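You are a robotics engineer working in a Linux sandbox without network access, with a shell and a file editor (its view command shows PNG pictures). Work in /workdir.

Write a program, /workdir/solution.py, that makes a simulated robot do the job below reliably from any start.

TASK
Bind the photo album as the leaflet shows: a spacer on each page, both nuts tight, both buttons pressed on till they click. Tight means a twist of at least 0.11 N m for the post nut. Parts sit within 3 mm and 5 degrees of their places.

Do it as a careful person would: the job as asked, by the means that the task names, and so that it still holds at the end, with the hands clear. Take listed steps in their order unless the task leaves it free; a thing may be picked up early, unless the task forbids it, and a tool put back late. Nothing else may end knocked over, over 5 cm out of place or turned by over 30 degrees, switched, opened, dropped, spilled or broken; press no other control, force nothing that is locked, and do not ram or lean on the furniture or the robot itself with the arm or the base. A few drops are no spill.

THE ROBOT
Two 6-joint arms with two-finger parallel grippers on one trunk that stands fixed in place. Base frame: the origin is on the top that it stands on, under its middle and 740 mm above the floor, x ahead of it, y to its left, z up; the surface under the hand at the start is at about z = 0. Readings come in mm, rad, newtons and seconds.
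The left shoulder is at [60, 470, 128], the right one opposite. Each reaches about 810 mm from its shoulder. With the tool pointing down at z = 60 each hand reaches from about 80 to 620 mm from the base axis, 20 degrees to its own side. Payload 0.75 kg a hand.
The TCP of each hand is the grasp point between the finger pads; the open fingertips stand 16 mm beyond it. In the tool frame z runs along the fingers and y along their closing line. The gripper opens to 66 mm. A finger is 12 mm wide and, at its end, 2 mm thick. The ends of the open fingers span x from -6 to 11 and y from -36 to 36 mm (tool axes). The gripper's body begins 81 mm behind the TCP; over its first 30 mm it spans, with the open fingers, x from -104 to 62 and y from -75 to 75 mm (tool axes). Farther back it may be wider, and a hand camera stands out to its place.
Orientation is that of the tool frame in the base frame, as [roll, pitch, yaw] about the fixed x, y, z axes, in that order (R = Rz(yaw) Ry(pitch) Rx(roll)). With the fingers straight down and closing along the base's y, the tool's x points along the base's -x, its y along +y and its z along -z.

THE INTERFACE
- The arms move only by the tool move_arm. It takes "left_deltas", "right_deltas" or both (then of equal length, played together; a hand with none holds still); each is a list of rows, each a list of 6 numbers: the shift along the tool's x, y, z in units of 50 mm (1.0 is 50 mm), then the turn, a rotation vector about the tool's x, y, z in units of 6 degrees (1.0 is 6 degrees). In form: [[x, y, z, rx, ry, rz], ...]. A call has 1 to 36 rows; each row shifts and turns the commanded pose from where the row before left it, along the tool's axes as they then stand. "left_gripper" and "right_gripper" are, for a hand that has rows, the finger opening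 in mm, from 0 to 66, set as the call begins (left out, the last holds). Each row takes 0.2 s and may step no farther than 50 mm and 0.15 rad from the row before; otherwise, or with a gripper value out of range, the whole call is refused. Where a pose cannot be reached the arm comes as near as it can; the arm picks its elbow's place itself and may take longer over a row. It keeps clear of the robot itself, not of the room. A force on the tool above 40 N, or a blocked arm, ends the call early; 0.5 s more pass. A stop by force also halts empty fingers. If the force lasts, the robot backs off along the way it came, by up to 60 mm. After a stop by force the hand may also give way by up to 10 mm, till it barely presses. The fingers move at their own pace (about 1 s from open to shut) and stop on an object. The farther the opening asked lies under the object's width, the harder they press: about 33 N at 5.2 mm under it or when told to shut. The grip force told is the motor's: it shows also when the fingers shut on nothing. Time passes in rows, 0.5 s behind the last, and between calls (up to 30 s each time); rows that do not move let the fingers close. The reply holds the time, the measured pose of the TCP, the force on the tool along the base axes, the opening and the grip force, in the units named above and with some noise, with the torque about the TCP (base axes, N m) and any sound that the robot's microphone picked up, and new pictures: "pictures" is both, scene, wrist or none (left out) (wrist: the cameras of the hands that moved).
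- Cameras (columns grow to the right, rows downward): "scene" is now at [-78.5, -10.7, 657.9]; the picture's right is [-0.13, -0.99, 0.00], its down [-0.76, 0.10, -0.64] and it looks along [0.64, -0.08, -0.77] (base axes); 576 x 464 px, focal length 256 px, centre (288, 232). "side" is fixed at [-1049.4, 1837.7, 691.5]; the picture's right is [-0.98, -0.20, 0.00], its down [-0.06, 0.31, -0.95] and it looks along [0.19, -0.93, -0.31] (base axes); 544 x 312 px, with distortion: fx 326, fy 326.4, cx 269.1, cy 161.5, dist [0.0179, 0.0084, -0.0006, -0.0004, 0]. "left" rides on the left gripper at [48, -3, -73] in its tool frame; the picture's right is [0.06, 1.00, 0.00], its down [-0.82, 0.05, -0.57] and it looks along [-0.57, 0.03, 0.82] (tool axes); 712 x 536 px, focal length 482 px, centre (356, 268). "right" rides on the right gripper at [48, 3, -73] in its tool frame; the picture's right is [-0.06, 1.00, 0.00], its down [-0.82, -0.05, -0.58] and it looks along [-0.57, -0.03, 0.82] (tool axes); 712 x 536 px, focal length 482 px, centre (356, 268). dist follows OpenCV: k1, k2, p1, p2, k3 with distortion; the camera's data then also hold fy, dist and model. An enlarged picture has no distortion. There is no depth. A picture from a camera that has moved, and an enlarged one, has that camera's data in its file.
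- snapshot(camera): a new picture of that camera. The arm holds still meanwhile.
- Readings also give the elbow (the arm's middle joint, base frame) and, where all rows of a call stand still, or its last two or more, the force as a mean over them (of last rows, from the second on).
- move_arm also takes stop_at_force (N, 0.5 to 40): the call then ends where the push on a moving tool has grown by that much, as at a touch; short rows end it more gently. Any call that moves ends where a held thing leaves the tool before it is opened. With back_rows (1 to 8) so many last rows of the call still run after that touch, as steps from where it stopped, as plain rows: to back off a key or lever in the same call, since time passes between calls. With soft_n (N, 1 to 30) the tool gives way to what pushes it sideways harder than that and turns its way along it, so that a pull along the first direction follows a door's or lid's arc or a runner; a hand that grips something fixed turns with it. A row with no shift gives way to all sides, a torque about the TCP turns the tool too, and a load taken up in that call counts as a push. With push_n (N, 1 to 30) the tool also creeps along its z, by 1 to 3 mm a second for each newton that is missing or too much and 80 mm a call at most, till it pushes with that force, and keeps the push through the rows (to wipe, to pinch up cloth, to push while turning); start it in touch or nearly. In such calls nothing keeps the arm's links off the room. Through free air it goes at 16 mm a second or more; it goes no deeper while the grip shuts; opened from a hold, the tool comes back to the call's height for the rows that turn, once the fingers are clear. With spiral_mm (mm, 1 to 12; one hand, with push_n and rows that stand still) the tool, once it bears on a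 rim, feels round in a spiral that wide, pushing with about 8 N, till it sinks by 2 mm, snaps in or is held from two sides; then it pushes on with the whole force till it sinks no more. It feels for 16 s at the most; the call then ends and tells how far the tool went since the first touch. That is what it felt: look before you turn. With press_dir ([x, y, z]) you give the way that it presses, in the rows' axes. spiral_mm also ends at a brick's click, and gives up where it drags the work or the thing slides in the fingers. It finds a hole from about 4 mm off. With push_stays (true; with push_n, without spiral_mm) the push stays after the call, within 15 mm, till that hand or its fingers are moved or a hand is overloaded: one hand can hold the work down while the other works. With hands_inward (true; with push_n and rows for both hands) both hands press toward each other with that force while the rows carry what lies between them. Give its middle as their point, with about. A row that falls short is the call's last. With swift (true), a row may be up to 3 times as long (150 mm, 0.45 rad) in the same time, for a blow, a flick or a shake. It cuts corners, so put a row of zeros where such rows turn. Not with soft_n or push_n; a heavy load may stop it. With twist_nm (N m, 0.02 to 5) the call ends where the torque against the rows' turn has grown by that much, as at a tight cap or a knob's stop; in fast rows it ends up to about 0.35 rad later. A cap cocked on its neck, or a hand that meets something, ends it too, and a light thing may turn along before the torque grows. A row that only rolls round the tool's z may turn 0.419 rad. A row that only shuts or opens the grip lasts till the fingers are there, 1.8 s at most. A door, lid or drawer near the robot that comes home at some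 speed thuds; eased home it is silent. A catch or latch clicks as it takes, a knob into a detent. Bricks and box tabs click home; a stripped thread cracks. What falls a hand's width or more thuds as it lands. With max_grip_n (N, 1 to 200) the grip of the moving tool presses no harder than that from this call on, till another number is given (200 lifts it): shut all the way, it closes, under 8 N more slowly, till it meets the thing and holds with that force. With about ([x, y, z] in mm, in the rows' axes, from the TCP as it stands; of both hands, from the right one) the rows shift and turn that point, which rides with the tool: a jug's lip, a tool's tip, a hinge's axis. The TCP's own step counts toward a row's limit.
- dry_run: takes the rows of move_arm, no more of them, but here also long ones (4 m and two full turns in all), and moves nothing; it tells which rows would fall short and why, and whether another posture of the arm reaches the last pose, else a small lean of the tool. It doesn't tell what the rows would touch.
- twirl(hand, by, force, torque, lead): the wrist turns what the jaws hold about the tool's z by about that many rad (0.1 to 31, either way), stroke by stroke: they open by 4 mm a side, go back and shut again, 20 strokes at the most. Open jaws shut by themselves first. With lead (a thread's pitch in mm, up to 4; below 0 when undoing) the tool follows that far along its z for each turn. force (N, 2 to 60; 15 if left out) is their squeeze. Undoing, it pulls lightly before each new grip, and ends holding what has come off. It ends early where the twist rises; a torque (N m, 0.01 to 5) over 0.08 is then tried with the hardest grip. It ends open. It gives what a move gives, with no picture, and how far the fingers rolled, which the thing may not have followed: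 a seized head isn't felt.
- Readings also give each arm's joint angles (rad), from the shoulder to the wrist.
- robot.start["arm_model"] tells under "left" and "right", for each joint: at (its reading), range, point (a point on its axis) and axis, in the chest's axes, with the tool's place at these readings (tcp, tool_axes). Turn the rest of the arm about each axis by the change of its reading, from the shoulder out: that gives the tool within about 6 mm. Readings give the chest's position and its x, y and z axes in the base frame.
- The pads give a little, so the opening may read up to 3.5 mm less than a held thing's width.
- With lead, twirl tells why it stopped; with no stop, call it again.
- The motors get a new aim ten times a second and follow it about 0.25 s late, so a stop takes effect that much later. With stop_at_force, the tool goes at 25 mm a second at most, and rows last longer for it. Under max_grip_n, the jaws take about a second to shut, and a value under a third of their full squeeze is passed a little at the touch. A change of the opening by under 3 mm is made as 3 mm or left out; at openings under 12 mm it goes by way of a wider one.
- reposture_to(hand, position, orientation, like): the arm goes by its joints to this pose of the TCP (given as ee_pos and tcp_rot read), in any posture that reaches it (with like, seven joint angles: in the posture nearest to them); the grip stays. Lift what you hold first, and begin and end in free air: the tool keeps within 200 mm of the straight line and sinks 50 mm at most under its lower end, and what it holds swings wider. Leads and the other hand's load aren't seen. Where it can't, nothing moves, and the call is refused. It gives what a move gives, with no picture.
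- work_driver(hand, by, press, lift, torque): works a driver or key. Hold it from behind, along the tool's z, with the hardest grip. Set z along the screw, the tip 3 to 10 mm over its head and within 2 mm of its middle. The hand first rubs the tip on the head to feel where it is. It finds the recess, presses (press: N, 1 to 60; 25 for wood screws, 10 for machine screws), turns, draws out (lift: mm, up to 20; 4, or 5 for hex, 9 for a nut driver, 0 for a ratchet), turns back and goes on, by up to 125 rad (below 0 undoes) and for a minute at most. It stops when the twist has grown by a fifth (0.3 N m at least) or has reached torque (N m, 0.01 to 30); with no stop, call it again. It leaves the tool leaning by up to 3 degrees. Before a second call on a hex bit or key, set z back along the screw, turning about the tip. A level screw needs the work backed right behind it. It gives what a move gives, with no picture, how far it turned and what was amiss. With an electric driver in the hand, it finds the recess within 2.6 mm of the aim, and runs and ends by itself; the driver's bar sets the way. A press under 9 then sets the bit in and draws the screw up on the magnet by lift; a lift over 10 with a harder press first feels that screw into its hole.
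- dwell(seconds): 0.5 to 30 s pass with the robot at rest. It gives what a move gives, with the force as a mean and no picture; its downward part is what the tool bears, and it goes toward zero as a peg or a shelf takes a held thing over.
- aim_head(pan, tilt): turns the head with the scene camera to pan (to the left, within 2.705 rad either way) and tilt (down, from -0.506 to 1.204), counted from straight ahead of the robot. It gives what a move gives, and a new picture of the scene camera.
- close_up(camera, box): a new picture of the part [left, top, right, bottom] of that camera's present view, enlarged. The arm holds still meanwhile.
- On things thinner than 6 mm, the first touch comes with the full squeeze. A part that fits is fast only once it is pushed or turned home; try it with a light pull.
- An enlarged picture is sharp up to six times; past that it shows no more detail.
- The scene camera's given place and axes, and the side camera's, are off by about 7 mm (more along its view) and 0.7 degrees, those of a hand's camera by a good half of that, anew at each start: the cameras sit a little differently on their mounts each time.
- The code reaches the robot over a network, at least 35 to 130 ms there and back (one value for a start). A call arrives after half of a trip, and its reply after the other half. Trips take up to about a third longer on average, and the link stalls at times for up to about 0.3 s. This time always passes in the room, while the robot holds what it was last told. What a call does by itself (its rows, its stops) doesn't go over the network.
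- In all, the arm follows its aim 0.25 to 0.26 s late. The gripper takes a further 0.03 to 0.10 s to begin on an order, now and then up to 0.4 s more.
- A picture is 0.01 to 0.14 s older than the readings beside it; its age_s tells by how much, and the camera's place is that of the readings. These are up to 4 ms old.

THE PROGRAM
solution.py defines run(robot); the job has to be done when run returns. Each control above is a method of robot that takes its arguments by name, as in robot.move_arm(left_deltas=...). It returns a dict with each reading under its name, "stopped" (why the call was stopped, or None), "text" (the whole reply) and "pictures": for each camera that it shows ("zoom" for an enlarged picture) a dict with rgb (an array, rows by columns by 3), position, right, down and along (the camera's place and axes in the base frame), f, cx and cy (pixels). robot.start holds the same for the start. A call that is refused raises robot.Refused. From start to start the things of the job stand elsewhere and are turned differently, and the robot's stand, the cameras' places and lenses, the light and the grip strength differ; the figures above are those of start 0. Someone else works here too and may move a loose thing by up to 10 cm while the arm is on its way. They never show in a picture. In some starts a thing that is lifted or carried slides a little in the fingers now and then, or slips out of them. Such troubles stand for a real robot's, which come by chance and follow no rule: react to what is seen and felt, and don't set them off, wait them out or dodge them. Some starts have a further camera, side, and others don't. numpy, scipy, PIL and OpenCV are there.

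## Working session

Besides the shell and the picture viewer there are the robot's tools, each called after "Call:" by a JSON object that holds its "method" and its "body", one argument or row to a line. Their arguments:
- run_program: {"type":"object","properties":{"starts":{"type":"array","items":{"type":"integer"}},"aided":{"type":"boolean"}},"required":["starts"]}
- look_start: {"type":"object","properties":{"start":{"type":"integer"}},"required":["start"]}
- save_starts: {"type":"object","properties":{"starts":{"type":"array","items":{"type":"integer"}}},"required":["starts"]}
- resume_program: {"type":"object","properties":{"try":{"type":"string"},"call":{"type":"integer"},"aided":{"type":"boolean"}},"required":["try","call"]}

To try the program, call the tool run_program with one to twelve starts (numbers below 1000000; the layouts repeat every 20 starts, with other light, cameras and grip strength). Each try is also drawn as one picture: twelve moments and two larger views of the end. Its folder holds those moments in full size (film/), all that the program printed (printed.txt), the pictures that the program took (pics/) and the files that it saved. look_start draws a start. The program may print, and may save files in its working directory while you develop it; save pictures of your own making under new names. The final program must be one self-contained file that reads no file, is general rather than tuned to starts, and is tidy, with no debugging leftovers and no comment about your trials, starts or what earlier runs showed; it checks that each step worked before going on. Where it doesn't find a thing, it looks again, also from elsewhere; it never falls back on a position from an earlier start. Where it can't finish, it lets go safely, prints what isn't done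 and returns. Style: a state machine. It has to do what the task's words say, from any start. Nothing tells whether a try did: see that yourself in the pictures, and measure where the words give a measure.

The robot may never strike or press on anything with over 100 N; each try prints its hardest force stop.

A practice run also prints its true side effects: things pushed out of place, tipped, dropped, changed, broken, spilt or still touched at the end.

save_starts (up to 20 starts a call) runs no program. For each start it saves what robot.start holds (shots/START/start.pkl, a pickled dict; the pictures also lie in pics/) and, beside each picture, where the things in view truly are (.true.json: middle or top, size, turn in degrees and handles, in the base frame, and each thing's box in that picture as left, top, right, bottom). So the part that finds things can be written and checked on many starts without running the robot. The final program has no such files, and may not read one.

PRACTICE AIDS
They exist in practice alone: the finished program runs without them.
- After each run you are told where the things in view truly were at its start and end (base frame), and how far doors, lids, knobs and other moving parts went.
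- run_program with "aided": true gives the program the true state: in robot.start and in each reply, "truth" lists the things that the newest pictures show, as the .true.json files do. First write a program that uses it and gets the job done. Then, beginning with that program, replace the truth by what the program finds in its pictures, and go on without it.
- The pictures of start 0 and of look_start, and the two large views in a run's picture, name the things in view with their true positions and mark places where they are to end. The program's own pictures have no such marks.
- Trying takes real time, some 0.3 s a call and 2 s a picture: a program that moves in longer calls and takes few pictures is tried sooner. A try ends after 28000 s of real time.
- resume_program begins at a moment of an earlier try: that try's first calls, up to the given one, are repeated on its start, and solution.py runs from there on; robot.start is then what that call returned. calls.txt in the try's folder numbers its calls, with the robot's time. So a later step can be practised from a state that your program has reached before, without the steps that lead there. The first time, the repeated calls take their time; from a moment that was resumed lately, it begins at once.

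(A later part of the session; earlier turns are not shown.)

```bash
cd /workdir; sed -n 420,444p src/70_binder.py; cat src/50_arm.py
```

```text
            lost = arm.pose @ self.held
            part.place = level(np.r_[lost[:2, 3], BOARD_Z + part.shape.height], yaw_of(lost))
        self.held = None
        arm.withdraw(25, max(arm.width, part.shape.width) + 10)
        return State.CHECK if self.offered else State.LOCATE

    def finish(self):
        """Lets go of what is still held and takes both hands away."""
        arm = self.arm
        try:
            if self.held is not None and arm.holds(self.part.shape.width):
                arm.descend(shift(z=-arm.pose[2, 3]) @ arm.pose, PAD, 0.0)
            if arm.squeeze > 3:
                arm.grip(arm.width + 14)
                arm.withdraw(30)
            for each in sorted(self.arms, key=lambda each: each is not arm):
                self.use(each).park()
        except (Setback, self.robot.Refused) as setback:
            print('The hands may not be clear: %s' % setback)
        print('Not done: %s.' % ', '.join(part.name for part in self.todo) if self.todo else 'The album is bound.')
        return State.DONE


def run(robot):
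    Binder(robot).run()

# ---------------------------------------------------------------- one arm

PLAY = np.array([4.5, 12.0, 7.0, 2.5, 1.5, 3.5]) * 1e-3     # half of each joint's dead band from friction
PAD = np.array([2.5, 0.0, 16.0])    # between the fingertips, in the tool frame
OPEN = 66.0
WRIST = 200.0       # from the wrist's middle to the TCP
SAFE_Z = 110.0      # at this height the hand clears all that lies on the table
STIFFNESS = 135e3   # N mm for each rad by which shoulder or elbow lags
STILL = np.zeros(6)
ROW_UNITS = np.repeat([50, 6 * DEG], 3)
FINGER = np.array([(-3, -0.5, 17.5), (10, -0.5, 17.5), (10, 3, 17.5), (-6, 0, -2), (13, 0, -2), (-24, 4.5, -50),
                   (27, 4, -50), (27, 45, -40), (-24, 70, -55)])    # a finger's hull, from its pad
HAND = np.array(list(itertools.product(np.linspace(-104, 62, 6), np.linspace(-75, 75, 6), (-78, -112)))
                + [(x, y, -z) for x, y in ((35, 0), (-35, 0), (0, 35), (0, -35)) for z in (150, 190, 230)])


def steps_along(poses):
    return np.array([step_between(a, b) for a, b in zip(poses, poses[1:])])


def in_rows(step, pace):
    """The step cut into equal rows that shift by no more than pace."""
    count = int(norm(step[:3]) / pace) + 1
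    return [step / count] * count


class Arm:
    """Moves one hand to true poses, against the lag and friction of its joints."""

    def __init__(self, robot, hand):
        self.robot, self.hand = robot, hand
        self.side = 1 if hand == 'left' else -1
        self.chain = Chain(robot.start, hand)
        self.foot = self.chain.points[0]
        self.clicks = 0
        self.drags = []         # N m that the wrist has taken to roll in free air
        self.take(robot.start)
        self.command = self.read_pose
        self.calibration = Calibration(self.chain, inv(self.read_pose) @ camera_pose(robot.start['pictures'][hand]))
        self.bias, self.cast, self.parked = np.zeros(6), np.zeros(3), False

    def take(self, reply):
        """Takes the readings of a reply."""
        self.reply = reply
        rotation = Rotation.from_euler('xyz', reply[self.hand + '_tcp_rot']).as_matrix()
        self.read_pose = pose_of(reply[self.hand + '_ee_pos'], rotation)
        coarse = np.array(reply[self.hand + '_joint angles'])[JOINTS]
        fine = self.chain.inverse(self.read_pose, coarse)
        self.angles = coarse if fine is None else fine
        self.width, self.squeeze = reply[self.hand + '_gripper_width'], reply[self.hand + '_gripper_force']
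        self.force, self.torque = np.array(reply[self.hand + '_wrist_force']), reply[self.hand + '_wrist_torque'][2]
        self.clicks += any(sound in str(reply.get('heard')) for sound in ('snap', 'click'))

    @property
    def pose(self):
        return self.calibration.tool(self.angles)

    @property
    def twist(self):
        """How far the tool can roll forward before its wrist stands in the middle."""
        return self.side * self.angles[5]

    def holds(self, width):
        return self.squeeze > 3 and -4.5 < self.width - width < 0.6

    def bearing(self, pose):
        return np.arctan2(pose[1, 3] - self.foot[1], pose[0, 3] - self.foot[0])

    def distance(self, pose):
        return norm(pose[:2, 3] - self.foot[:2])

    def twist_at(self, pose):
        return wrapped(yaw_of(pose) - self.bearing(pose) - np.pi)

    def upright(self, position, twist=0.0):
        """The pose with the fingers straight down at this position; untwisted, the camera looks outward."""
        return pointing_down(position, self.bearing(pose_of(position)) + np.pi + twist)

    def around(self, bearing, distance, z, lean=0.0):
        """A pose told from the arm's foot; the bearing counts toward the arm's own side."""
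        way = self.side * bearing
        return self.upright(np.r_[self.foot[:2] + distance * np.array([np.cos(way), np.sin(way)]), z]) @ turn(y=lean)

    def angles_for(self, goal):
        """The readings at which the tool is truly at the goal; None if it is out of easy reach."""
        seed = np.array([-self.side * self.bearing(goal), 0.4, 1.3, 0, 1.44, self.side * self.twist_at(goal)])
        angles = self.chain.inverse(goal, seed, self.calibration.forward)
        margin = np.array([0.1, 0.05, 0.22, 0.1, 0.08, 0.12])
        low, high = self.chain.limits[:, 0] + margin, self.chain.limits[:, 1] - margin
        low[4] = 0.3        # a wrist that stands straight cannot be steered
        return angles if angles is not None and np.all((low < angles) & (angles < high)) else None

    def reaches(self, goal):
        return self.angles_for(goal) is not None

    def raised(self, pose, z=SAFE_Z):
        """The pose brought up to the height z, or as far toward it as the arm reaches."""
        poses = (shift(z=rise) @ pose for rise in np.arange(z - pose[2, 3], 0, -8))
        return next((pose for pose in poses if self.reaches(pose)), pose)

    def waypoints(self, start, end, count):
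        """Poses from start to end that swing round the arm's foot, with the wrist inside its range."""
        def polar(pose):
            twist = rotvec_of(inv(self.upright(pose[:3, 3])) @ pose)
            return np.r_[self.side * self.bearing(pose), self.distance(pose), pose[2, 3], twist]

        a, b = polar(start), polar(end)
        shares = np.arange(count + 1) / count
        shares = 0.5 * shares + 0.25 * (1 - np.cos(np.pi * shares))
        return [self.around(*point[:3]) @ turn(*point[3:]) for point in a + shares[:, None] * (b - a)]

    def clears(self, *goals):
        """Whether the hand can go through these poses without meeting the robot's own body."""
        poses = [self.command]
        for goal in goals:
            angles = self.angles_for(goal)
            if angles is None:
                return False
            poses += self.waypoints(poses[-1], self.chain.forward(angles)[0], 6)[1:]
        reply = self.robot.dry_run(**{self.hand + '_deltas': (steps_along(poses) / ROW_UNITS).tolist()})
        return 'fall short' not in reply['text']

    def play(self, steps, grip=None, **options):
        """Plays steps of the commanded pose and keeps track of it; tells why the robot stopped early, or None."""
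        self.parked = False
        if grip is not None:
            options[self.hand + '_gripper'] = float(np.clip(grip, 0, OPEN))
        pivot = shift(*options.get('about', ()))
        for first in range(0, len(steps), 36):
            part = np.asarray(steps[first:first + 36], float)
            self.take(self.robot.move_arm(**{self.hand + '_deltas': (part / ROW_UNITS).tolist()}, **options))
            if self.reply['stopped'] or 'out of reach' in self.reply['text']:
                self.command, self.bias = self.read_pose, np.zeros(6)
                return self.reply['stopped'] or 'out of reach'
            for step in part:
                self.command = self.command @ pivot @ step_pose(step) @ inv(pivot)
        if 'push_n' in options:
            self.command = self.command @ shift(z=step_between(self.command, self.read_pose)[2] + 8)
        return None

    def glide(self, goal, pace=40.0, rest=0, **options):
        """Goes straight to the goal through free air, and learns from where the joints come to rest."""
        before, angles = self.angles, self.angles_for(goal)
        if angles is None:
            raise OutOfReach(self.hand)
        way = np.sign(angles - before) * (abs(angles - before) > 6e-4)
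        aim = angles + self.bias + 0.85 * way * PLAY
        for count in itertools.count(1):
            steps = steps_along(self.waypoints(self.command, self.chain.forward(aim)[0], count))
            if norm(steps[:, :3], axis=1).max() <= pace and norm(steps[:, 3:], axis=1).max() <= 0.145:
                break
        stopped = self.play(list(steps) + [STILL] * rest, **options)
        if stopped:
            raise OutOfReach(self.hand) if stopped == 'out of reach' else Setback(stopped)
        lag = aim - self.angles
        moved = way * (self.angles - before) > 1.5e-3
        self.bias += 0.6 * moved * (lag - way * PLAY - self.bias)
        self.bias += 0.8 * (np.clip(self.bias, lag - PLAY, lag + PLAY) - self.bias)

    def move(self, goal, grip=None, **options):
        """Goes to the goal; by way of the safe height, unless it is close by."""
        if apart(self.pose, goal) > 25 or abs(self.twist_at(goal) - self.twist) > 0.4:
            if self.pose[2, 3] < SAFE_Z - 25:
                self.glide(self.raised(self.pose), pace=25)
            if goal[2, 3] < SAFE_Z - 25:
                self.glide(self.raised(goal), grip=grip)
                options.setdefault('pace', 20)
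        self.glide(goal, grip=grip, **options)

    def park(self):
        if not self.parked:
            self.move(pointing_down((250, self.side * 330, 190), np.pi))
            self.parked = True

    def sink(self, goal, point, depth, loose):
        """One step of a steady descent, which also steers the point of the tool to within loose of its place.

        The wrist does the steering, so that no big joint has to reverse.
        """
        lever = self.pose[:3, :3] @ (point + WRIST * UP)
        yaw = UP * np.clip(0.9 * wrapped(yaw_of(goal) - yaw_of(self.pose)), -0.05, 0.05)
        amiss = -self.offset(goal, point)[:2]
        amiss *= 0.9 * np.clip(norm(amiss) - loose, 0, 6) / max(norm(amiss), 1e-6)
        swing = yaw + np.cross(UP, np.r_[amiss, 0] - np.cross(yaw, lever)) / lever[2]
        wrist = pose_of(apply(self.command, (0, 0, -WRIST)))
        end = shift(z=-depth) @ wrist @ turn(*swing) @ inv(wrist) @ self.command
        count = max(1, round(depth / 3.5))
        stopped = self.play([step_between(self.command, end) / count] * count)
        if stopped:
            raise Setback(stopped)

    def descend(self, goal, point, slack, force=5.0, loose=0.0):
        """Comes down on the goal until the point is within slack of its height, or is held up with the force."""
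        height = self.offset(goal, point)[2]
        for _ in range(20):
            if height < slack:
                break
            self.sink(goal, point, np.clip(height / 2.5, 3.0, 7.0), loose)
            before, height = height, self.offset(goal, point)[2]
            D('    sink', self.offset(goal, point), self.force)  #D
            if self.force[2] > force + 5 * (before - height > 1):
                break

    def relief(self):
        """The step that takes up the lag of shoulder and elbow, so that both begin to lift the tool together."""
        pose, points, axes = self.chain.forward(self.angles)
        levers = np.cross(axes, apply(pose, (0, 0, -WRIST)) - points)[:3]
        lifting = np.sign(np.linalg.lstsq(levers.T, UP, rcond=None)[0])
        change = np.r_[0, (lifting * PLAY[:3] + levers @ self.force / STIFFNESS)[1:], 0, 0.004, 0]
        return step_between(pose, self.chain.forward(self.angles + np.clip(change, -0.06, 0.06))[0])

    def withdraw(self, height, grip=None):
        """Lifts the tool straight out of a touch, until it has risen by the height."""
        end = self.pose[2, 3] + height
        up = np.r_[self.command[2, :3], 0, 0, 0]
        steps = [STILL] * (grip is not None) + in_rows(self.relief(), 30)
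        D('    rise from', self.pose[:3, 3], end, self.force, fmt(self.relief()))  #D
        for _ in range(6):
            self.play(steps + in_rows(up * max(end + 2 - self.pose[2, 3], 0), 12), grip)
            D('    rise', self.pose[:3, 3], self.force)  #D
            if self.pose[2, 3] > end - 1:
                break
            steps, grip = [], None

    def roll(self, angle, pace=0.41, **options):
        """Turns the tool about its z; tells why the robot stopped early, or None."""
        count = int(abs(angle) / pace) + 1
        return self.play([(0, 0, 0, 0, 0, angle / count)] * count, **options)

    def grip(self, opening):
        self.play([STILL] * 4, opening)

    def offset(self, goal, points):
        """How points of the tool frame lie from their places at the goal."""
        return apply(self.pose, points) - apply(goal, points)

    def look(self, goal=None, **options):
        """A view from the goal, or from as near to it as the arm comes."""
        try:
            if goal is None:
                self.play([STILL] * 2, pictures='wrist', **options)
            else:
                self.move(goal, rest=2, pictures='wrist', **options)
        except OutOfReach:
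            self.play([STILL] * 2, pictures='wrist')
        if self.hand not in (self.reply.get('pictures') or {}):
            self.take(self.robot.snapshot(camera=self.hand))
        view = View(self.reply['pictures'][self.hand], self.calibration.camera(self.angles), self.cast)
        for side in (1, -1):
            view.hide(apply(self.pose, (FINGER + (0, self.width / 2, 0)) * (1, side, 1)))
        return view
```

```bash
cd /workdir; cat src/60_scout.py
```

```text
# ---------------------------------------------------------------- the leaflet

@dataclass
class Part:
    name: str
    shape: Shape
    colour: str
    seat: np.ndarray            # where it belongs, in the back cover's frame
    home: np.ndarray = None     # where it was first seen
    place: np.ndarray = None    # where it was last seen or put
    fast: bool = False          # whether it has been turned tight or has clicked
    pushes: int = 0             # how often the fingertips have pushed it down
    misses: tuple = ()          # the tool's poses at which it could not be taken


def leaflet():
    """The parts in the order in which the leaflet mounts them."""
    parts, top = [], 0.0
    for colour in PAGE_COLOURS:
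        parts.append(Part('the %s page' % colour, PAGE, colour, shift(z=top + PAGE.height)))
        top += PAGE.height + SPACER.height
        parts.append(Part('the spacer on the %s page' % colour, SPACER, 'kraft', shift(0, HOLE_Y, top)))
    top += COVER.height
    parts.append(Part('the front cover', COVER, 'teal', shift(z=top)))
    for name, end in (('left', -1), ('right', 1)):
        parts.append(Part('the %s nut' % name, NUT, 'brass', shift(end * HOLE_X, HOLE_Y, top + NUT.height)))
    for colour, end in (('red', -1), ('yellow', 1)):
        parts.append(Part('the %s button' % colour, BUTTON, colour, shift(end * STUD_X, STUD_Y, top + BUTTON.height)))
    return parts


# ---------------------------------------------------------------- finding things

TABLE = np.array([[20.0, -560.0], [510.0, 560.0]])      # corners of the part of the table that is searched
# Views of the back cover: along it, across it and above it, then the tool's turns about x, y and z in degrees.
CALIBRATION_VIEWS = ((90, 0, 125, 0, 0, 0), (95, -10, 135, 0, 0, 40), (95, 0, 110, 0, -17, 0),
                     (85, -25, 135, 0, 17, 0), (90, 0, 115, 17, 0, 0), (90, 0, 115, -17, 0, 0),
                     (60, -45, 150, 0, 0, 90), (90, 10, 135, 0, 0, -35), (70, 10, 85, 0, 0, 0))
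# Views of the table: distance from the arm's foot, height, lean and bearings, the last two in degrees.
SWEEP = ((390, 250, 10, (-68, -45, -22, 0)), (260, 290, 15, (-15, -50, -85)), (200, 240, 30, (-100, -60, -20, 15)))
# Views of a nut or a button: the distance, and the tool's turns about x and y, of which the first with room is taken.
ROUND_VIEWS = ((115, ((0.6, 0), (0.42, -0.2), (0.18, -0.3))), (115, ((-0.6, 0), (-0.42, -0.2), (-0.18, -0.3))),
               (90, ((0, 0), (0, -0.2), (0, -0.3))), (115, ((0.45, 0.45), (-0.45, 0.45))),
               (115, ((0.45, -0.4), (-0.45, -0.4))))
SHEET_GRIPS = (48, 48, 26, 56)      # from a sheet's middle; its rack stands in between
LEAFLET_X = 150.0       # from the album's middle to the foot of the leaflet, which leans back behind it


class Scout:
    """Keeps the two arms out of each other's way, and finds the album and the loose parts."""

    def __init__(self, robot):
        self.robot = robot
        self.arms = [Arm(robot, hand) for hand in ('left', 'right')]
        self.album = None       # the pose of the back cover
        self.views = []         # the last sweep of the table
        self.bare = None        # the hue of the bare table
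        self.vacated = []       # outlines and poses in that sweep that have been dealt with
        self.mounted = []

    def use(self, arm):
        """Gives the work to this arm; the other one goes out of its way."""
        if arm is not self.arm:
            self.arm.park()
            arm.take(self.arm.reply)
            self.arm = arm
        return arm

    def end_of(self, arm):
        """The end of the album that is nearer to the arm, as the sign of its x."""
        return 1 if apply(inv(self.album), arm.foot)[0] > 0 else -1

    def arm_for(self, part):
        """The arm that mounts a nut or a button."""
        return min(self.arms, key=lambda arm: arm.distance(self.album @ part.seat))

    @property
    def leaflet_place(self):
        return pose_of(self.album[:3, 3] + (LEAFLET_X + LEAFLET.length / 2 - 5, 0, 0))

    def roomy(self, pose):
        """Whether the hand's body, at this pose, keeps clear of the head's pole, the album and the leaflet."""
        body = apply(pose, HAND)
        pole = norm(body[:, :2], axis=1) < 55
        album = (BACK.beyond(self.album, body) < 25) & (body[:, 2] < POST_Z + 15)
        return not np.any(pole | album | (LEAFLET.beyond(self.leaflet_place, body - body[:, 2:] * (0.55, 0, 0)) < 0))

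    def along(self, arm, pose, position):
        """A tool pose at the position in a sheet's frame, from which the camera looks along the sheet."""
        end = self.end_of(arm)
        return pose @ pointing_down(np.multiply(position, (end, 1, 1)), 0 if end > 0 else np.pi)

    def sheet_grasp(self, arm, part, pose):
        """The fingers take a sheet by its long edges and reach a little under it; after a miss, at another place."""
        tilt = np.cross(UP, pose[:3, 2])
        excess = tilt * np.clip(1 - 0.3 / max(norm(tilt), 1e-6), 0, 1)
        flatter = pose_of(pose[:3, 3], rotation_of(-excess) @ pose[:3, :3])
        x = SHEET_GRIPS[len(part.misses) % len(SHEET_GRIPS)]
        return self.along(arm, flatter, (x, 0, PAD[2] - part.shape.height - 3.5))

    # ------------------------------------------------------------ the album

    def views_of_the_middle(self):
        """Views that may show the album, each with the spread of its camera's errors."""
        for arm in self.arms:
            self.use(arm).park()
        picture = self.robot.aim_head(pan=0.0, tilt=0.9)['pictures']['scene']
        yield View(picture, camera_pose(picture)), spread(5, 0.1, 0.05, 5)
        for arm in self.arms[::-1]:
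            for bearing in (-56, -46, -66):
                yield self.use(arm).look(arm.around(bearing * DEG, 450, 170), grip=OPEN), spread(10, 10, 6, 6)

    def find_album(self):
        for view, sigma in self.views_of_the_middle():
            guesses = propose([view], BACK, 'white', (180, -200), (500, 200), BACK_Z, ALL_ROUND[:36] - np.pi, 3)
            fit = best_fit([view], BACK, 'white', guesses, sigma, 8)
            D('album', fit.support, fit.count, fit.pose[:3, 3], yaw_of(fit.pose) / DEG)  #D
            if fit.sure(0.8, 55):
                self.album = level(np.r_[fit.pose[:2, 3], BACK_Z], yaw_of(fit.pose))
                return
        raise Setback('the back cover is not to be seen')

    def calibrate_arm(self, arm):
        """Learns the arm's errors from views of the back cover; gives the last view."""
        records, casts, album = [], [], self.album
        for *position, x, y, z in CALIBRATION_VIEWS:
            goal = self.along(arm, album, position) @ turn(z=-arm.side * z * DEG) @ turn(x * DEG, y * DEG)
            view = self.use(arm).look(goal, grip=OPEN)
            guesses = propose([view], BACK, 'white', album[:2, 3] - 60, album[:2, 3] + 60, BACK_Z,
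                              yaw_of(album) + np.arange(-9, 10, 3) * DEG, 2)
            fit = best_fit([view], BACK, 'white', guesses, spread(10, 10, 6, 6), 4 if len(records) > 2 else 12)
            D(arm.hand, 'back', fit.support, fit.count, fmt(step_between(album, fit.pose)))  #D
            if fit.sure(0.75, 55):
                covariance = inv(fit.information + 1e-6 * np.eye(6)) + np.diag(spread(0.06, 0.06, 0.04, 0.04) ** 2)
                records.append((arm.angles, inv(view.pose) @ fit.pose, np.linalg.cholesky(inv(covariance)).T))
                casts.append(view.tone_at(apply(fit.pose, BACK.face)) - tone(COLOURS['white']))
                arm.calibration.fit(records, album)
        if len(records) >= 5:
            records = [record for record, misfit in zip(records, arm.calibration.fit(records, album)) if misfit < 12]
        if len(records) < 5:
            raise Setback('the views of the back cover do not agree')
        misfit = arm.calibration.fit(records, album)  #D
        D('calib', misfit, np.degrees(arm.calibration.numbers[:6]), arm.calibration.numbers[16:19], np.median(casts, 0))  #D
        arm.calibration.fit(records, album)
        arm.cast = np.median(casts, 0) * (1, 1, 0)
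        view.pose = arm.calibration.camera(arm.angles)
        return view

    def face_posts(self, views):
        """Turns the album's frame so that the posts stand at its positive y."""
        def strangeness(album):
            posts = [apply(album, [(x, HOLE_Y, z) for z in range(14, 36, 2)]) for x in (-HOLE_X, HOLE_X)]
            tones = [view.tone_at(post) for view in views for post in posts]
            return np.mean([1.0 if seen is None else norm((seen - tone(COLOURS['brass']))[:2]) for seen in tones])

        D('posts', strangeness(self.album), strangeness(self.album @ turn(z=np.pi)))  #D
        self.album = min((self.album, self.album @ turn(z=np.pi)), key=strangeness)

    def follow_album(self, part, pose, share):
        """Moves the album's frame toward where a mounted sheet is seen."""
        step = step_between(self.album, levelled(pose) @ inv(part.seat))
        self.album = self.album @ step_pose(share * step * (1, 1, 0, 0, 0, 1))

    def sight_album(self, view, reach):
        """Takes the album's place anew from its topmost leaf, if the view shows that within reach of its old place."""
        leaves = [done for done in self.mounted if done.shape in (PAGE, COVER)]
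        top = leaves[-1] if leaves else Part('the back cover', BACK, 'white', np.eye(4))
        pose = self.album @ top.seat
        for done in self.mounted:
            if done.seat[2, 3] > top.seat[2, 3]:
                view.hide(apply(self.album @ done.seat, done.shape.points))
        guesses = [pose] + propose([view], top.shape, top.colour, pose[:2, 3] - reach, pose[:2, 3] + reach, pose[2, 3],
                                   yaw_of(pose) + np.linspace(-1, 1, 21) * reach / 200)
        fit = best_fit([view], top.shape, top.colour, guesses, spread(2, 0.5, 0.3, 1), 3)
        D('album', fit.support, fit.count, fit.keys, fmt(step_between(pose, fit.pose)))  #D
        if fit.sure(0.7, 20 if reach < 10 else 55) and (top.shape is BACK or fit.colour == top.colour):
            self.follow_album(top, fit.pose, 1.0)

    # ------------------------------------------------------------ the loose parts

    def sweep(self, offset=0.0):
        """Looks over the whole table with both hands."""
        self.views, self.vacated = [], [(BACK, self.album), (LEAFLET, self.leaflet_place)]
        for arm in sorted(self.arms, key=lambda arm: arm is not self.arm):
            for distance, z, lean, bearings in SWEEP:
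                for bearing in bearings:
                    goal = arm.around((bearing - offset) * DEG, distance, z, lean * DEG)
                    self.views.append(self.use(arm).look(goal, grip=OPEN))
        grid = np.stack(np.meshgrid(*(np.arange(low, high, 10) for low, high in TABLE.T), [0]), -1)[:, :, 0]
        self.bare = commonest(hues_at(self.views, grid))

    def swept_places(self, part):
        shape = part.shape
        z = shape.height + (2 if shape.round else RACK_Z)
        return propose(self.views, shape, part.colour, *TABLE, z, shape.yaws, 3, 0.25, self.vacated)

    def places_around(self, part, place):
        """Looks round a place from which the part has gone."""
        shape, arm = part.shape, self.use(min(self.arms, key=lambda arm: arm.distance(place)))
        distance, bearing = np.clip(arm.distance(place) - 30, 200, 390), arm.side * arm.bearing(place)
        views = [arm.look(arm.around(bearing + side / distance, distance, 230, 15 * DEG), grip=OPEN)
                 for side in (-90, 0, 90)]
        low, high = np.clip([place[:2, 3] - 150, place[:2, 3] + 150], TABLE[0] - 80, TABLE[1] + 80)
        for z in (2, COVER_Z) if shape.round else (RACK_Z, 2, COVER_Z):
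            ignored = [(done.shape, self.album @ done.seat) for done in self.mounted if done.shape.round or z < COVER_Z]
            ignored.append((LEAFLET, self.leaflet_place))
            yield from propose(views, shape, part.colour, low, high, z + shape.height, shape.yaws, 2, 0.25, ignored)

    def places(self, part):
        """Where the part may lie, the likeliest place first; looks farther afield as the places run out."""
        if part.place is not None:
            if apart(part.place, self.album) > 100:
                yield part.place
            yield from self.places_around(part, part.place)
        for offset in (None, 0, 12):
            if offset is not None:
                self.sweep(offset)
            for rank, place in enumerate(self.swept_places(part)):
                self.vacated.append((part.shape, place))
                yield place
                if rank == 0 and offset is None:
                    yield from self.places_around(part, place)

    def find(self, part):
        """Finds the part and leaves the arm that is to take it above it; gives the views from there."""
        for place in self.places(part):
            fit, views = (self.examine_round if part.shape.round else self.examine_sheet)(part, place)
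            D('examine', part.name, place[:3, 3], '->', fit.support, fit.count, fit.keys, fit.colour, fit.pose[:3, 3], tilt_of(fit.pose) / DEG, yaw_of(fit.pose) / DEG)  #D
            taken = [self.album @ done.seat for done in self.mounted if done.shape is part.shape]
            mounted = any(norm((fit.pose - seat)[:3, 3]) < (12.5 if part.shape.round else 4.5) for seat in taken)
            if views and not mounted:
                leans = tilt_of(fit.pose) > (8 if part.shape.round else 2) * DEG
                part.place = fit.pose if leans else levelled(fit.pose)
                part.home = part.place if part.home is None else part.home
                return views
        return []

    @staticmethod
    def believes(part, fit):
        if part.shape.round:
            return fit.sure(0.7, 25)
        return fit.sure(0.65, 40) and fit.keys > 0.3 and fit.colour == part.colour

    def examine_sheet(self, part, place):
        """Gives the sighting and, if that is the part, the views of it."""
        shape = part.shape
        options = [(arm, pose, self.sheet_grasp(arm, part, pose)) for arm in self.arms
                   for pose in [levelled(place)] + [levelled(place) @ turn(z=np.pi)] * (shape is SPACER)]
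        options = [(arm.distance(grasp) + 60 * abs(arm.twist_at(grasp)), arm, pose, grasp)
                   for arm, pose, grasp in options if arm.reaches(grasp) and arm.reaches(shift(z=40) @ grasp)]
        if not options:
            return Sighting(place), []
        _, arm, place, grasp = min(options, key=lambda option: option[0])
        view = self.use(arm).look(arm.raised(grasp, max(grasp[2, 3] + 75, 100)) @ shift(8), grip=OPEN)
        flat = [guess for z in (place[2, 3], BOARD_Z + shape.height, shape.height)
                for guess in propose([view], shape, part.colour, place[:2, 3] - 14, place[:2, 3] + 14, z,
                                     yaw_of(place) + np.arange(-8, 9, 2) * DEG)]
        rolls = (25, -25, 50, -50) if shape is SPACER else (9, -9, 18, -18)
        tilts = [turn(x=roll * DEG) for roll in rolls] + [turn(y=pitch * DEG) for pitch in (5, -5, 11, -11, 18, -18)]
        leaning = [guess @ tilt for guess in flat[:2] for tilt in tilts]
        fit = best_fit([view], shape, part.colour, flat + leaning, spread(3, 5, 3, 3), 4)
        if self.believes(part, fit):
            view = arm.look(shift(z=28) @ self.sheet_grasp(arm, part, fit.pose), grip=shape.width + 12)
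            fit = fit_shape([view], shape, part.colour, fit.pose, spread(2, 1, 0.5, 1), 2)
        return fit, [view] if self.believes(part, fit) else []

    def examine_round(self, part, place):
        """Looks from both sides and from above, since one view does not tell how the thing leans."""
        shape, arm = part.shape, self.arm_for(part)
        if arm.distance(place) > 530:
            arm = min(self.arms, key=lambda arm: arm.distance(place))
        goals = []
        for height, leans in ROUND_VIEWS:
            options = [arm.upright(place[:3, 3]) @ turn(*lean) @ shift(z=-height) for lean in leans]
            goals += [goal for goal in options if arm.reaches(goal) and self.roomy(goal)][:1]
        if len(goals) < 2:
            return Sighting(place), []
        views = [self.use(arm).look(goal, grip=OPEN) for goal in goals[:3]]
        fit = fit_round(views, shape, part.colour, place)
        return fit, views if fit.sure(0.58 if shape is NUT else 0.65, 60) and fit.keys > 0.45 else []

    def free_spot(self, shape, held):
        """A bare spot that both hands reach, well away from the head's pole, as the hand sees it past its load."""
        spots = np.array([(x, y, 0) for x in np.arange(self.album[0, 3] - 130, 145, -15) for y in (0, -25, 25)])
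        arm, middle = self.arm, pose_of(spots.mean(0))
        view = arm.look(arm.around(arm.side * arm.bearing(middle), arm.distance(middle) - 22, 230))
        view.hide(apply(arm.pose @ held, shape.points * (1.2, 1.2, 1)))
        disc = [(radius * np.cos(way), radius * np.sin(way), 0) for radius in range(0, 46, 5) for way in ALL_ROUND[::3]]
        stretch = np.array([max(each.distance(pose_of(spot)) for each in self.arms) for spot in spots])
        cost = clutter(hues_at([view], spots[:, None] + disc), self.bare)
        cost += 0.002 * np.maximum(stretch - 497, 0) - 0.0005 * spots[:, 0]
        D('spot', cost, spots[cost.argmin()])  #D
        return spots[cost.argmin()]
```

```bash
cd /workdir; cat src/10_geom.py src/20_shapes.py src/40_body.py
```

```text
"""Binds the photo album: pages and spacers, the front cover, two nuts and two buttons.

Lengths are in mm and angles in rad. A pose is a 4 x 4 matrix in the base frame.
"""
import itertools
from dataclasses import dataclass
from enum import Enum, auto

import cv2
import numpy as np
from numpy.linalg import inv, norm
from scipy.ndimage import gaussian_filter1d
from scipy.optimize import least_squares
from scipy.spatial.transform import Rotation

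DEG = np.pi / 180
UP = np.array([0.0, 0.0, 1.0])


class Setback(Exception):
    """A step has not worked."""


class OutOfReach(Setback):
    def __init__(self, hand):
        super().__init__('a place is out of the reach of the %s hand' % hand)


# ---------------------------------------------------------------- poses

def pose_of(position=(0, 0, 0), rotation=np.eye(3)):
    pose = np.eye(4)
    pose[:3, :3], pose[:3, 3] = rotation, position
    return pose


def rotation_of(vector):
    return cv2.Rodrigues(np.asarray(vector, float))[0]


def rotvec_of(rotation):
    return Rotation.from_matrix(rotation[:3, :3]).as_rotvec()


def shift(x=0, y=0, z=0):
    return pose_of((x, y, z))


def turn(x=0, y=0, z=0):
    return pose_of(rotation=rotation_of((x, y, z)))


def step_pose(step):
    """The pose of six numbers: a shift and a rotation vector."""
    return pose_of(step[:3], rotation_of(step[3:]))


def step_between(a, b):
    """The six numbers that lead from pose a to pose b, in the axes of a."""
    relative = inv(a) @ b
    return np.r_[relative[:3, 3], rotvec_of(relative)]


def apply(pose, points):
    return np.asarray(points, float) @ pose[:3, :3].T + pose[:3, 3]


def nearest_rotation(matrix):
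    u, _, vt = np.linalg.svd(matrix)
    return u @ vt


def level(position, yaw=0.0):
    """The pose of a thing that lies flat."""
    return pose_of(position) @ turn(z=yaw)


def pointing_down(position, yaw):
    """The pose of a tool with its fingers straight down and its x along the given bearing."""
    return level(position, yaw) @ np.diag([1.0, -1.0, -1.0, 1.0])


def yaw_of(pose):
    return np.arctan2(pose[1, 0], pose[0, 0])


def tilt_of(pose):
    return np.arccos(np.clip(pose[2, 2], -1, 1))


def wrapped(angle):
    return (angle + np.pi) % (2 * np.pi) - np.pi


def levelled(pose):
    return level(pose[:3, 3], yaw_of(pose))


def apart(a, b):
    """How far two poses lie from each other, seen from above."""
    return norm(a[:2, 3] - b[:2, 3])


def spread(across, height, tilt, yaw):
    """Standard deviations of the six numbers of a step."""
    return np.array([across, across, height, tilt * DEG, tilt * DEG, yaw * DEG], float)


# ---------------------------------------------------------------- the things

COLOURS = {
    'white': (215, 207, 190), 'kraft': (155, 123, 82), 'brass': (208, 170, 76),
    'red': (166, 50, 52), 'orange': (210, 122, 45), 'yellow': (203, 160, 42), 'green': (87, 140, 72),
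    'purple': (100, 65, 125), 'teal': (58, 146, 144),
}
PAGE_COLOURS = ('red', 'orange', 'yellow', 'green', 'purple')      # in the leaflet's order
HOLE_X, HOLE_Y = 60.0, 22.0     # the holes and posts, from the middle of a page
STUD_X, STUD_Y = 58.0, -11.0    # the studs, from the middle of the cover
BUTTON_HOLES = 3.8              # the four holes in a button's face, from its middle
BACK_Z, POST_Z = 22.0, 60.0     # heights of the back cover's face and of the post tips
COVER_Z, STUD_Z = 51.0, 55.5    # heights of the front cover's face on the pile and of its studs
BOARD_Z, RACK_Z = 8.0, 16.5     # heights of the boards and of the racks on them
ALL_ROUND = np.arange(0, 360, 5) * DEG


def edge_row(point, outward, span, white=False, facing=(-1, 1), key=False, below=False):
    """One place on an edge.

    outward leads off the thing's colour (off white, if white), span is half of the stretch that is
    read, and the edge shows while the sine at which it faces the camera lies within facing. Key
    places are those that fix where the thing is along its length. Those marked below show when
    the camera sees the thing's underside.
    """
    return np.r_[point, outward, span * np.cross(outward, UP), white, facing, key, below]


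def rectangle(x, y, z, half_x, half_y, sign=1, pitch=7.0, **kind):
    rows = []
    for side in (1, -1):
        for u in np.linspace(4 - half_x, half_x - 4, int(2 * half_x / pitch)):
            rows.append(edge_row((x + u, y + side * half_y, z), (0, side * sign, 0), 2.5, **kind))
        for v in np.linspace(4 - half_y, half_y - 4, max(3, int(2 * half_y / pitch))):
            rows.append(edge_row((x + side * half_x, y + v, z), (side * sign, 0, 0), 2.0, **kind))
    return rows


def circle(x, y, z, radius, count, sign=1, **kind):
    ways = [np.array([np.cos(a), np.sin(a), 0]) for a in np.arange(count) * 2 * np.pi / count]
    return [edge_row((x, y, z) + radius * way, sign * way, 0.12 * radius, **kind) for way in ways]


class Outline:
    """A rectangle, or a circle if it is as long as it is wide."""

    def __init__(self, length, width):
        self.length, self.width, self.round = length, width, length == width

    def distance(self, x, y):
        """How far points lie outside it."""
        if self.round:
            return np.hypot(x, y) - self.width / 2
        return np.maximum(abs(x) - self.length / 2, abs(y) - self.width / 2)

    def beyond(self, pose, points):
        """How far points lie outside it when it is at that pose."""
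        local = apply(inv(pose), points)
        return self.distance(local[..., 0], local[..., 1])


class Shape(Outline):
    """The edges of a thing and its coloured face.

    The origin is the middle of that face, and shading tells how far its tone may differ at an edge.
    The edges of a glossy thing are told by hue alone.
    """

    def __init__(self, rows, covers, length, width, height, hole_y=HOLE_Y, shading=0.6, glossy=False):
        super().__init__(length, width)
        rows = np.array(rows)
        self.points, self.outward, self.span = rows[:, 0:3], rows[:, 3:6], rows[:, 6:9]
        self.white, self.facing = rows[:, 9] > 0, rows[:, 10:12]
        self.key, self.below = rows[:, 12] > 0, rows[:, 13] > 0
        self.covers, self.height, self.shading, self.glossy = covers, height, shading, glossy
        self.yaws = [0.0] if self.round else ALL_ROUND
        self.holes = np.array([(0, 0, -height)] if self.round else [(x, hole_y, -height) for x in (-HOLE_X, HOLE_X)])
        x, y = np.meshgrid(np.arange(-84, 85, 2.0), np.arange(-28, 29, 2.0))
        inner = np.all([covers(x + dx, y + dy) for dx in (-1.5, 1.5) for dy in (-1.5, 1.5)], axis=0)
        self.face = np.c_[x[inner], y[inner], 0 * x[inner]]

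    def stencil(self, yaw, u, v):
        """Weights on the grid u, v that tell the face, turned by yaw, from what is around it."""
        x, y = u * np.cos(yaw) + v * np.sin(yaw), v * np.cos(yaw) - u * np.sin(yaw)
        face = self.covers(x, y)
        rest = ~face & (self.distance(x, y) < 6)
        weights = face / face.sum() - rest / rest.sum()
        for hole_x, hole_y, _ in self.holes if self.key.any() and not self.round else ():
            from_hole = np.hypot(x - hole_x, y - hole_y)
            hole, rim = from_hole < 3, (from_hole > 4) & (from_hole < 6.5)
            weights += 0.15 * (rim / rim.sum() - hole / hole.sum())
        return weights.astype(np.float32)


def within(x, y, half_x, half_y):
    return (abs(x) <= half_x) & (abs(y) <= half_y)


def punched(half_width, hole_y):
    rows = rectangle(0, 0, 0, 85, half_width, pitch=5, facing=(-1, 0.08))
    for side in (1, -1):
        rows += circle(side * HOLE_X, hole_y, 0, 3.0, 24, sign=-1, facing=(-1, 0.1), key=True)
    return rows


def photos():
    rows = []
    for x in (-54, 0, 54):
        rows += rectangle(x, -6.5, 3, 24, 18.5, pitch=9, white=True)
        rows += rectangle(x, -6.5, 3, 22.5, 17, pitch=9, sign=-1, white=True)
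    return rows


BACK = Shape(rectangle(0, 0, 0, 85, 29, pitch=5), lambda x, y: within(x, y, 85, 29), 170, 58, 4.0, shading=0.3)
PAGE = Shape(punched(29, HOLE_Y) + photos(),
             lambda x, y: within(x, y, 85, 29) & ~within(x, y + 6.5, 78, 18.5), 170, 58, 2.0)
COVER = Shape(punched(29, HOLE_Y) + rectangle(0, -7, 0, 32, 12, pitch=4, white=True),
              lambda x, y: within(x, y, 85, 29) & ~within(x, y + 7, 32, 12), 170, 58, 4.0)
SPACER = Shape(punched(7, 0), lambda x, y: within(x, y, 85, 7), 170, 14, 3.0, hole_y=0.0)
NUT = Shape(circle(0, 0, 0, 9.75, 36) + circle(0, 0, -10, 9.75, 36, facing=(0.2, 1))
            + circle(0, 0, 0, 2.7, 16, sign=-1, key=True)
            + circle(0, 0, -10, 9.75, 36, below=True) + circle(0, 0, 0, 9.75, 36, facing=(0.2, 1), below=True)
            + circle(0, 0, -13, 2.7, 16, sign=-1, key=True, below=True),
            lambda x, y: (np.hypot(x, y) <= 10) & (np.hypot(x, y) > 2.7), 20, 20, 13.0)
BUTTON = Shape(circle(0, 0, 0, 12.6, 48, facing=(-1, 0)) + circle(0, 0, -4, 12.55, 48, facing=(0, 0.56))
               + circle(0, 0, -10.3, 9, 32, facing=(0.62, 1))
               + circle(0, 0, 0, 12.6, 48, facing=(0, 1), below=True)
               + circle(0, 0, -4, 12.55, 48, facing=(-0.56, 0), below=True)
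               + circle(0, 0, -10.3, 9, 32, facing=(-1, -0.62), below=True),
               lambda x, y: np.hypot(x, y) <= 13, 26, 26, 10.3, glossy=True)
LEAFLET = Outline(400, 580)     # what the leaflet on its stand hides of the table

# ---------------------------------------------------------------- what the arm's readings mean

JOINTS = [0, 1, 3, 4, 5, 6]


class Chain:
    """The arm's kinematics as its readings have them."""

    def __init__(self, start, hand):
        model = start['arm_model'][hand]
        chest = pose_of(start['chest position'], nearest_rotation(np.array(start['chest axes'], float).T))
        self.zero, self.limits = np.array(model['at'])[JOINTS], np.array(model['range'])[JOINTS]
        self.points = apply(chest, np.array(model['point'])[JOINTS])
        axes = np.array(model['axis'])[JOINTS] @ chest[:3, :3].T
        self.axes = axes / norm(axes, axis=1)[:, None]
        self.tool = chest @ pose_of(model['tcp'], nearest_rotation(np.array(model['tool_axes']).T))

    def forward(self, angles):
        """The tool's pose, and the points and axes of the joints."""
        pose, points, axes = np.eye(4), [], []
        for point, axis, angle in zip(self.points, self.axes, angles - self.zero):
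            points.append(apply(pose, point))
            axes.append(pose[:3, :3] @ axis)
            rotation = rotation_of(axis * angle)
            pose = pose @ pose_of(point - rotation @ point, rotation)
        return pose @ self.tool, np.array(points), np.array(axes)

    def inverse(self, goal, angles, forward=None):
        """The joint angles, near the given ones, that bring the tool to the goal; None if there are none."""
        for _ in range(40):
            pose, points, axes = (forward or self.forward)(angles)
            jacobian = np.r_[np.cross(axes, pose[:3, 3] - points).T, axes.T]
            error = np.r_[goal[:3, 3] - pose[:3, 3], rotvec_of(goal[:3, :3] @ pose[:3, :3].T)]
            change = np.linalg.lstsq(jacobian, error, rcond=None)[0]
            if abs(change).max() < 1e-6:
                return angles
            angles = angles + change * min(1.0, 0.3 / abs(change).max())
        return None


class Calibration:
    """Where the fingers and the camera truly are at given readings.

    Its numbers are the joints' offsets (6), their sag under weight (4), the error of the camera's
    mount (6) and of the arm's foot (5).
    """
    PRIOR = np.r_[0.03, 0.008, 0.01, 0.05, 0.035, 0.04, [0.003] * 4,
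                  [5.0] * 3, [0.005] * 3, 15.0, 15.0, 1.5, 0.004, 0.004]

    def __init__(self, chain, mount):
        self.chain, self.nominal_mount = chain, mount
        self.numbers = np.zeros(len(self.PRIOR))

    def forward(self, angles):
        pose, points, axes = self.chain.forward(angles)
        levers = np.cross(axes, apply(pose, (0, 0, -120)) - points)[1:5, 2] / (-400, -300, -80, -80)
        errors = self.numbers[:6] + np.r_[0, self.numbers[6:10] * levers, 0]
        foot = self.chain.points[0]
        moved = pose_of(foot) @ step_pose(np.r_[self.numbers[16:21], 0]) @ pose_of(-foot)
        pose, points, axes = self.chain.forward(angles + errors)
        return moved @ pose, points, axes

    def tool(self, angles):
        return self.forward(angles)[0]

    @property
    def mount(self):
        return step_pose(self.numbers[10:16]) @ self.nominal_mount

    def camera(self, angles):
        return self.tool(angles) @ self.mount

    def fit(self, records, album):
        """Fits the numbers to sightings of the back cover, which lies at the pose album; tells each one's misfit."""
        def residuals(scaled):
            self.numbers = scaled * self.PRIOR
            return np.concatenate([scaled] + [weight @ step_between(self.camera(angles) @ seen, album)
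                                              for angles, seen, weight in records])

        result = least_squares(residuals, self.numbers / self.PRIOR, loss='soft_l1', f_scale=3)
        return norm(residuals(result.x)[len(result.x):].reshape(-1, 6), axis=1)
```

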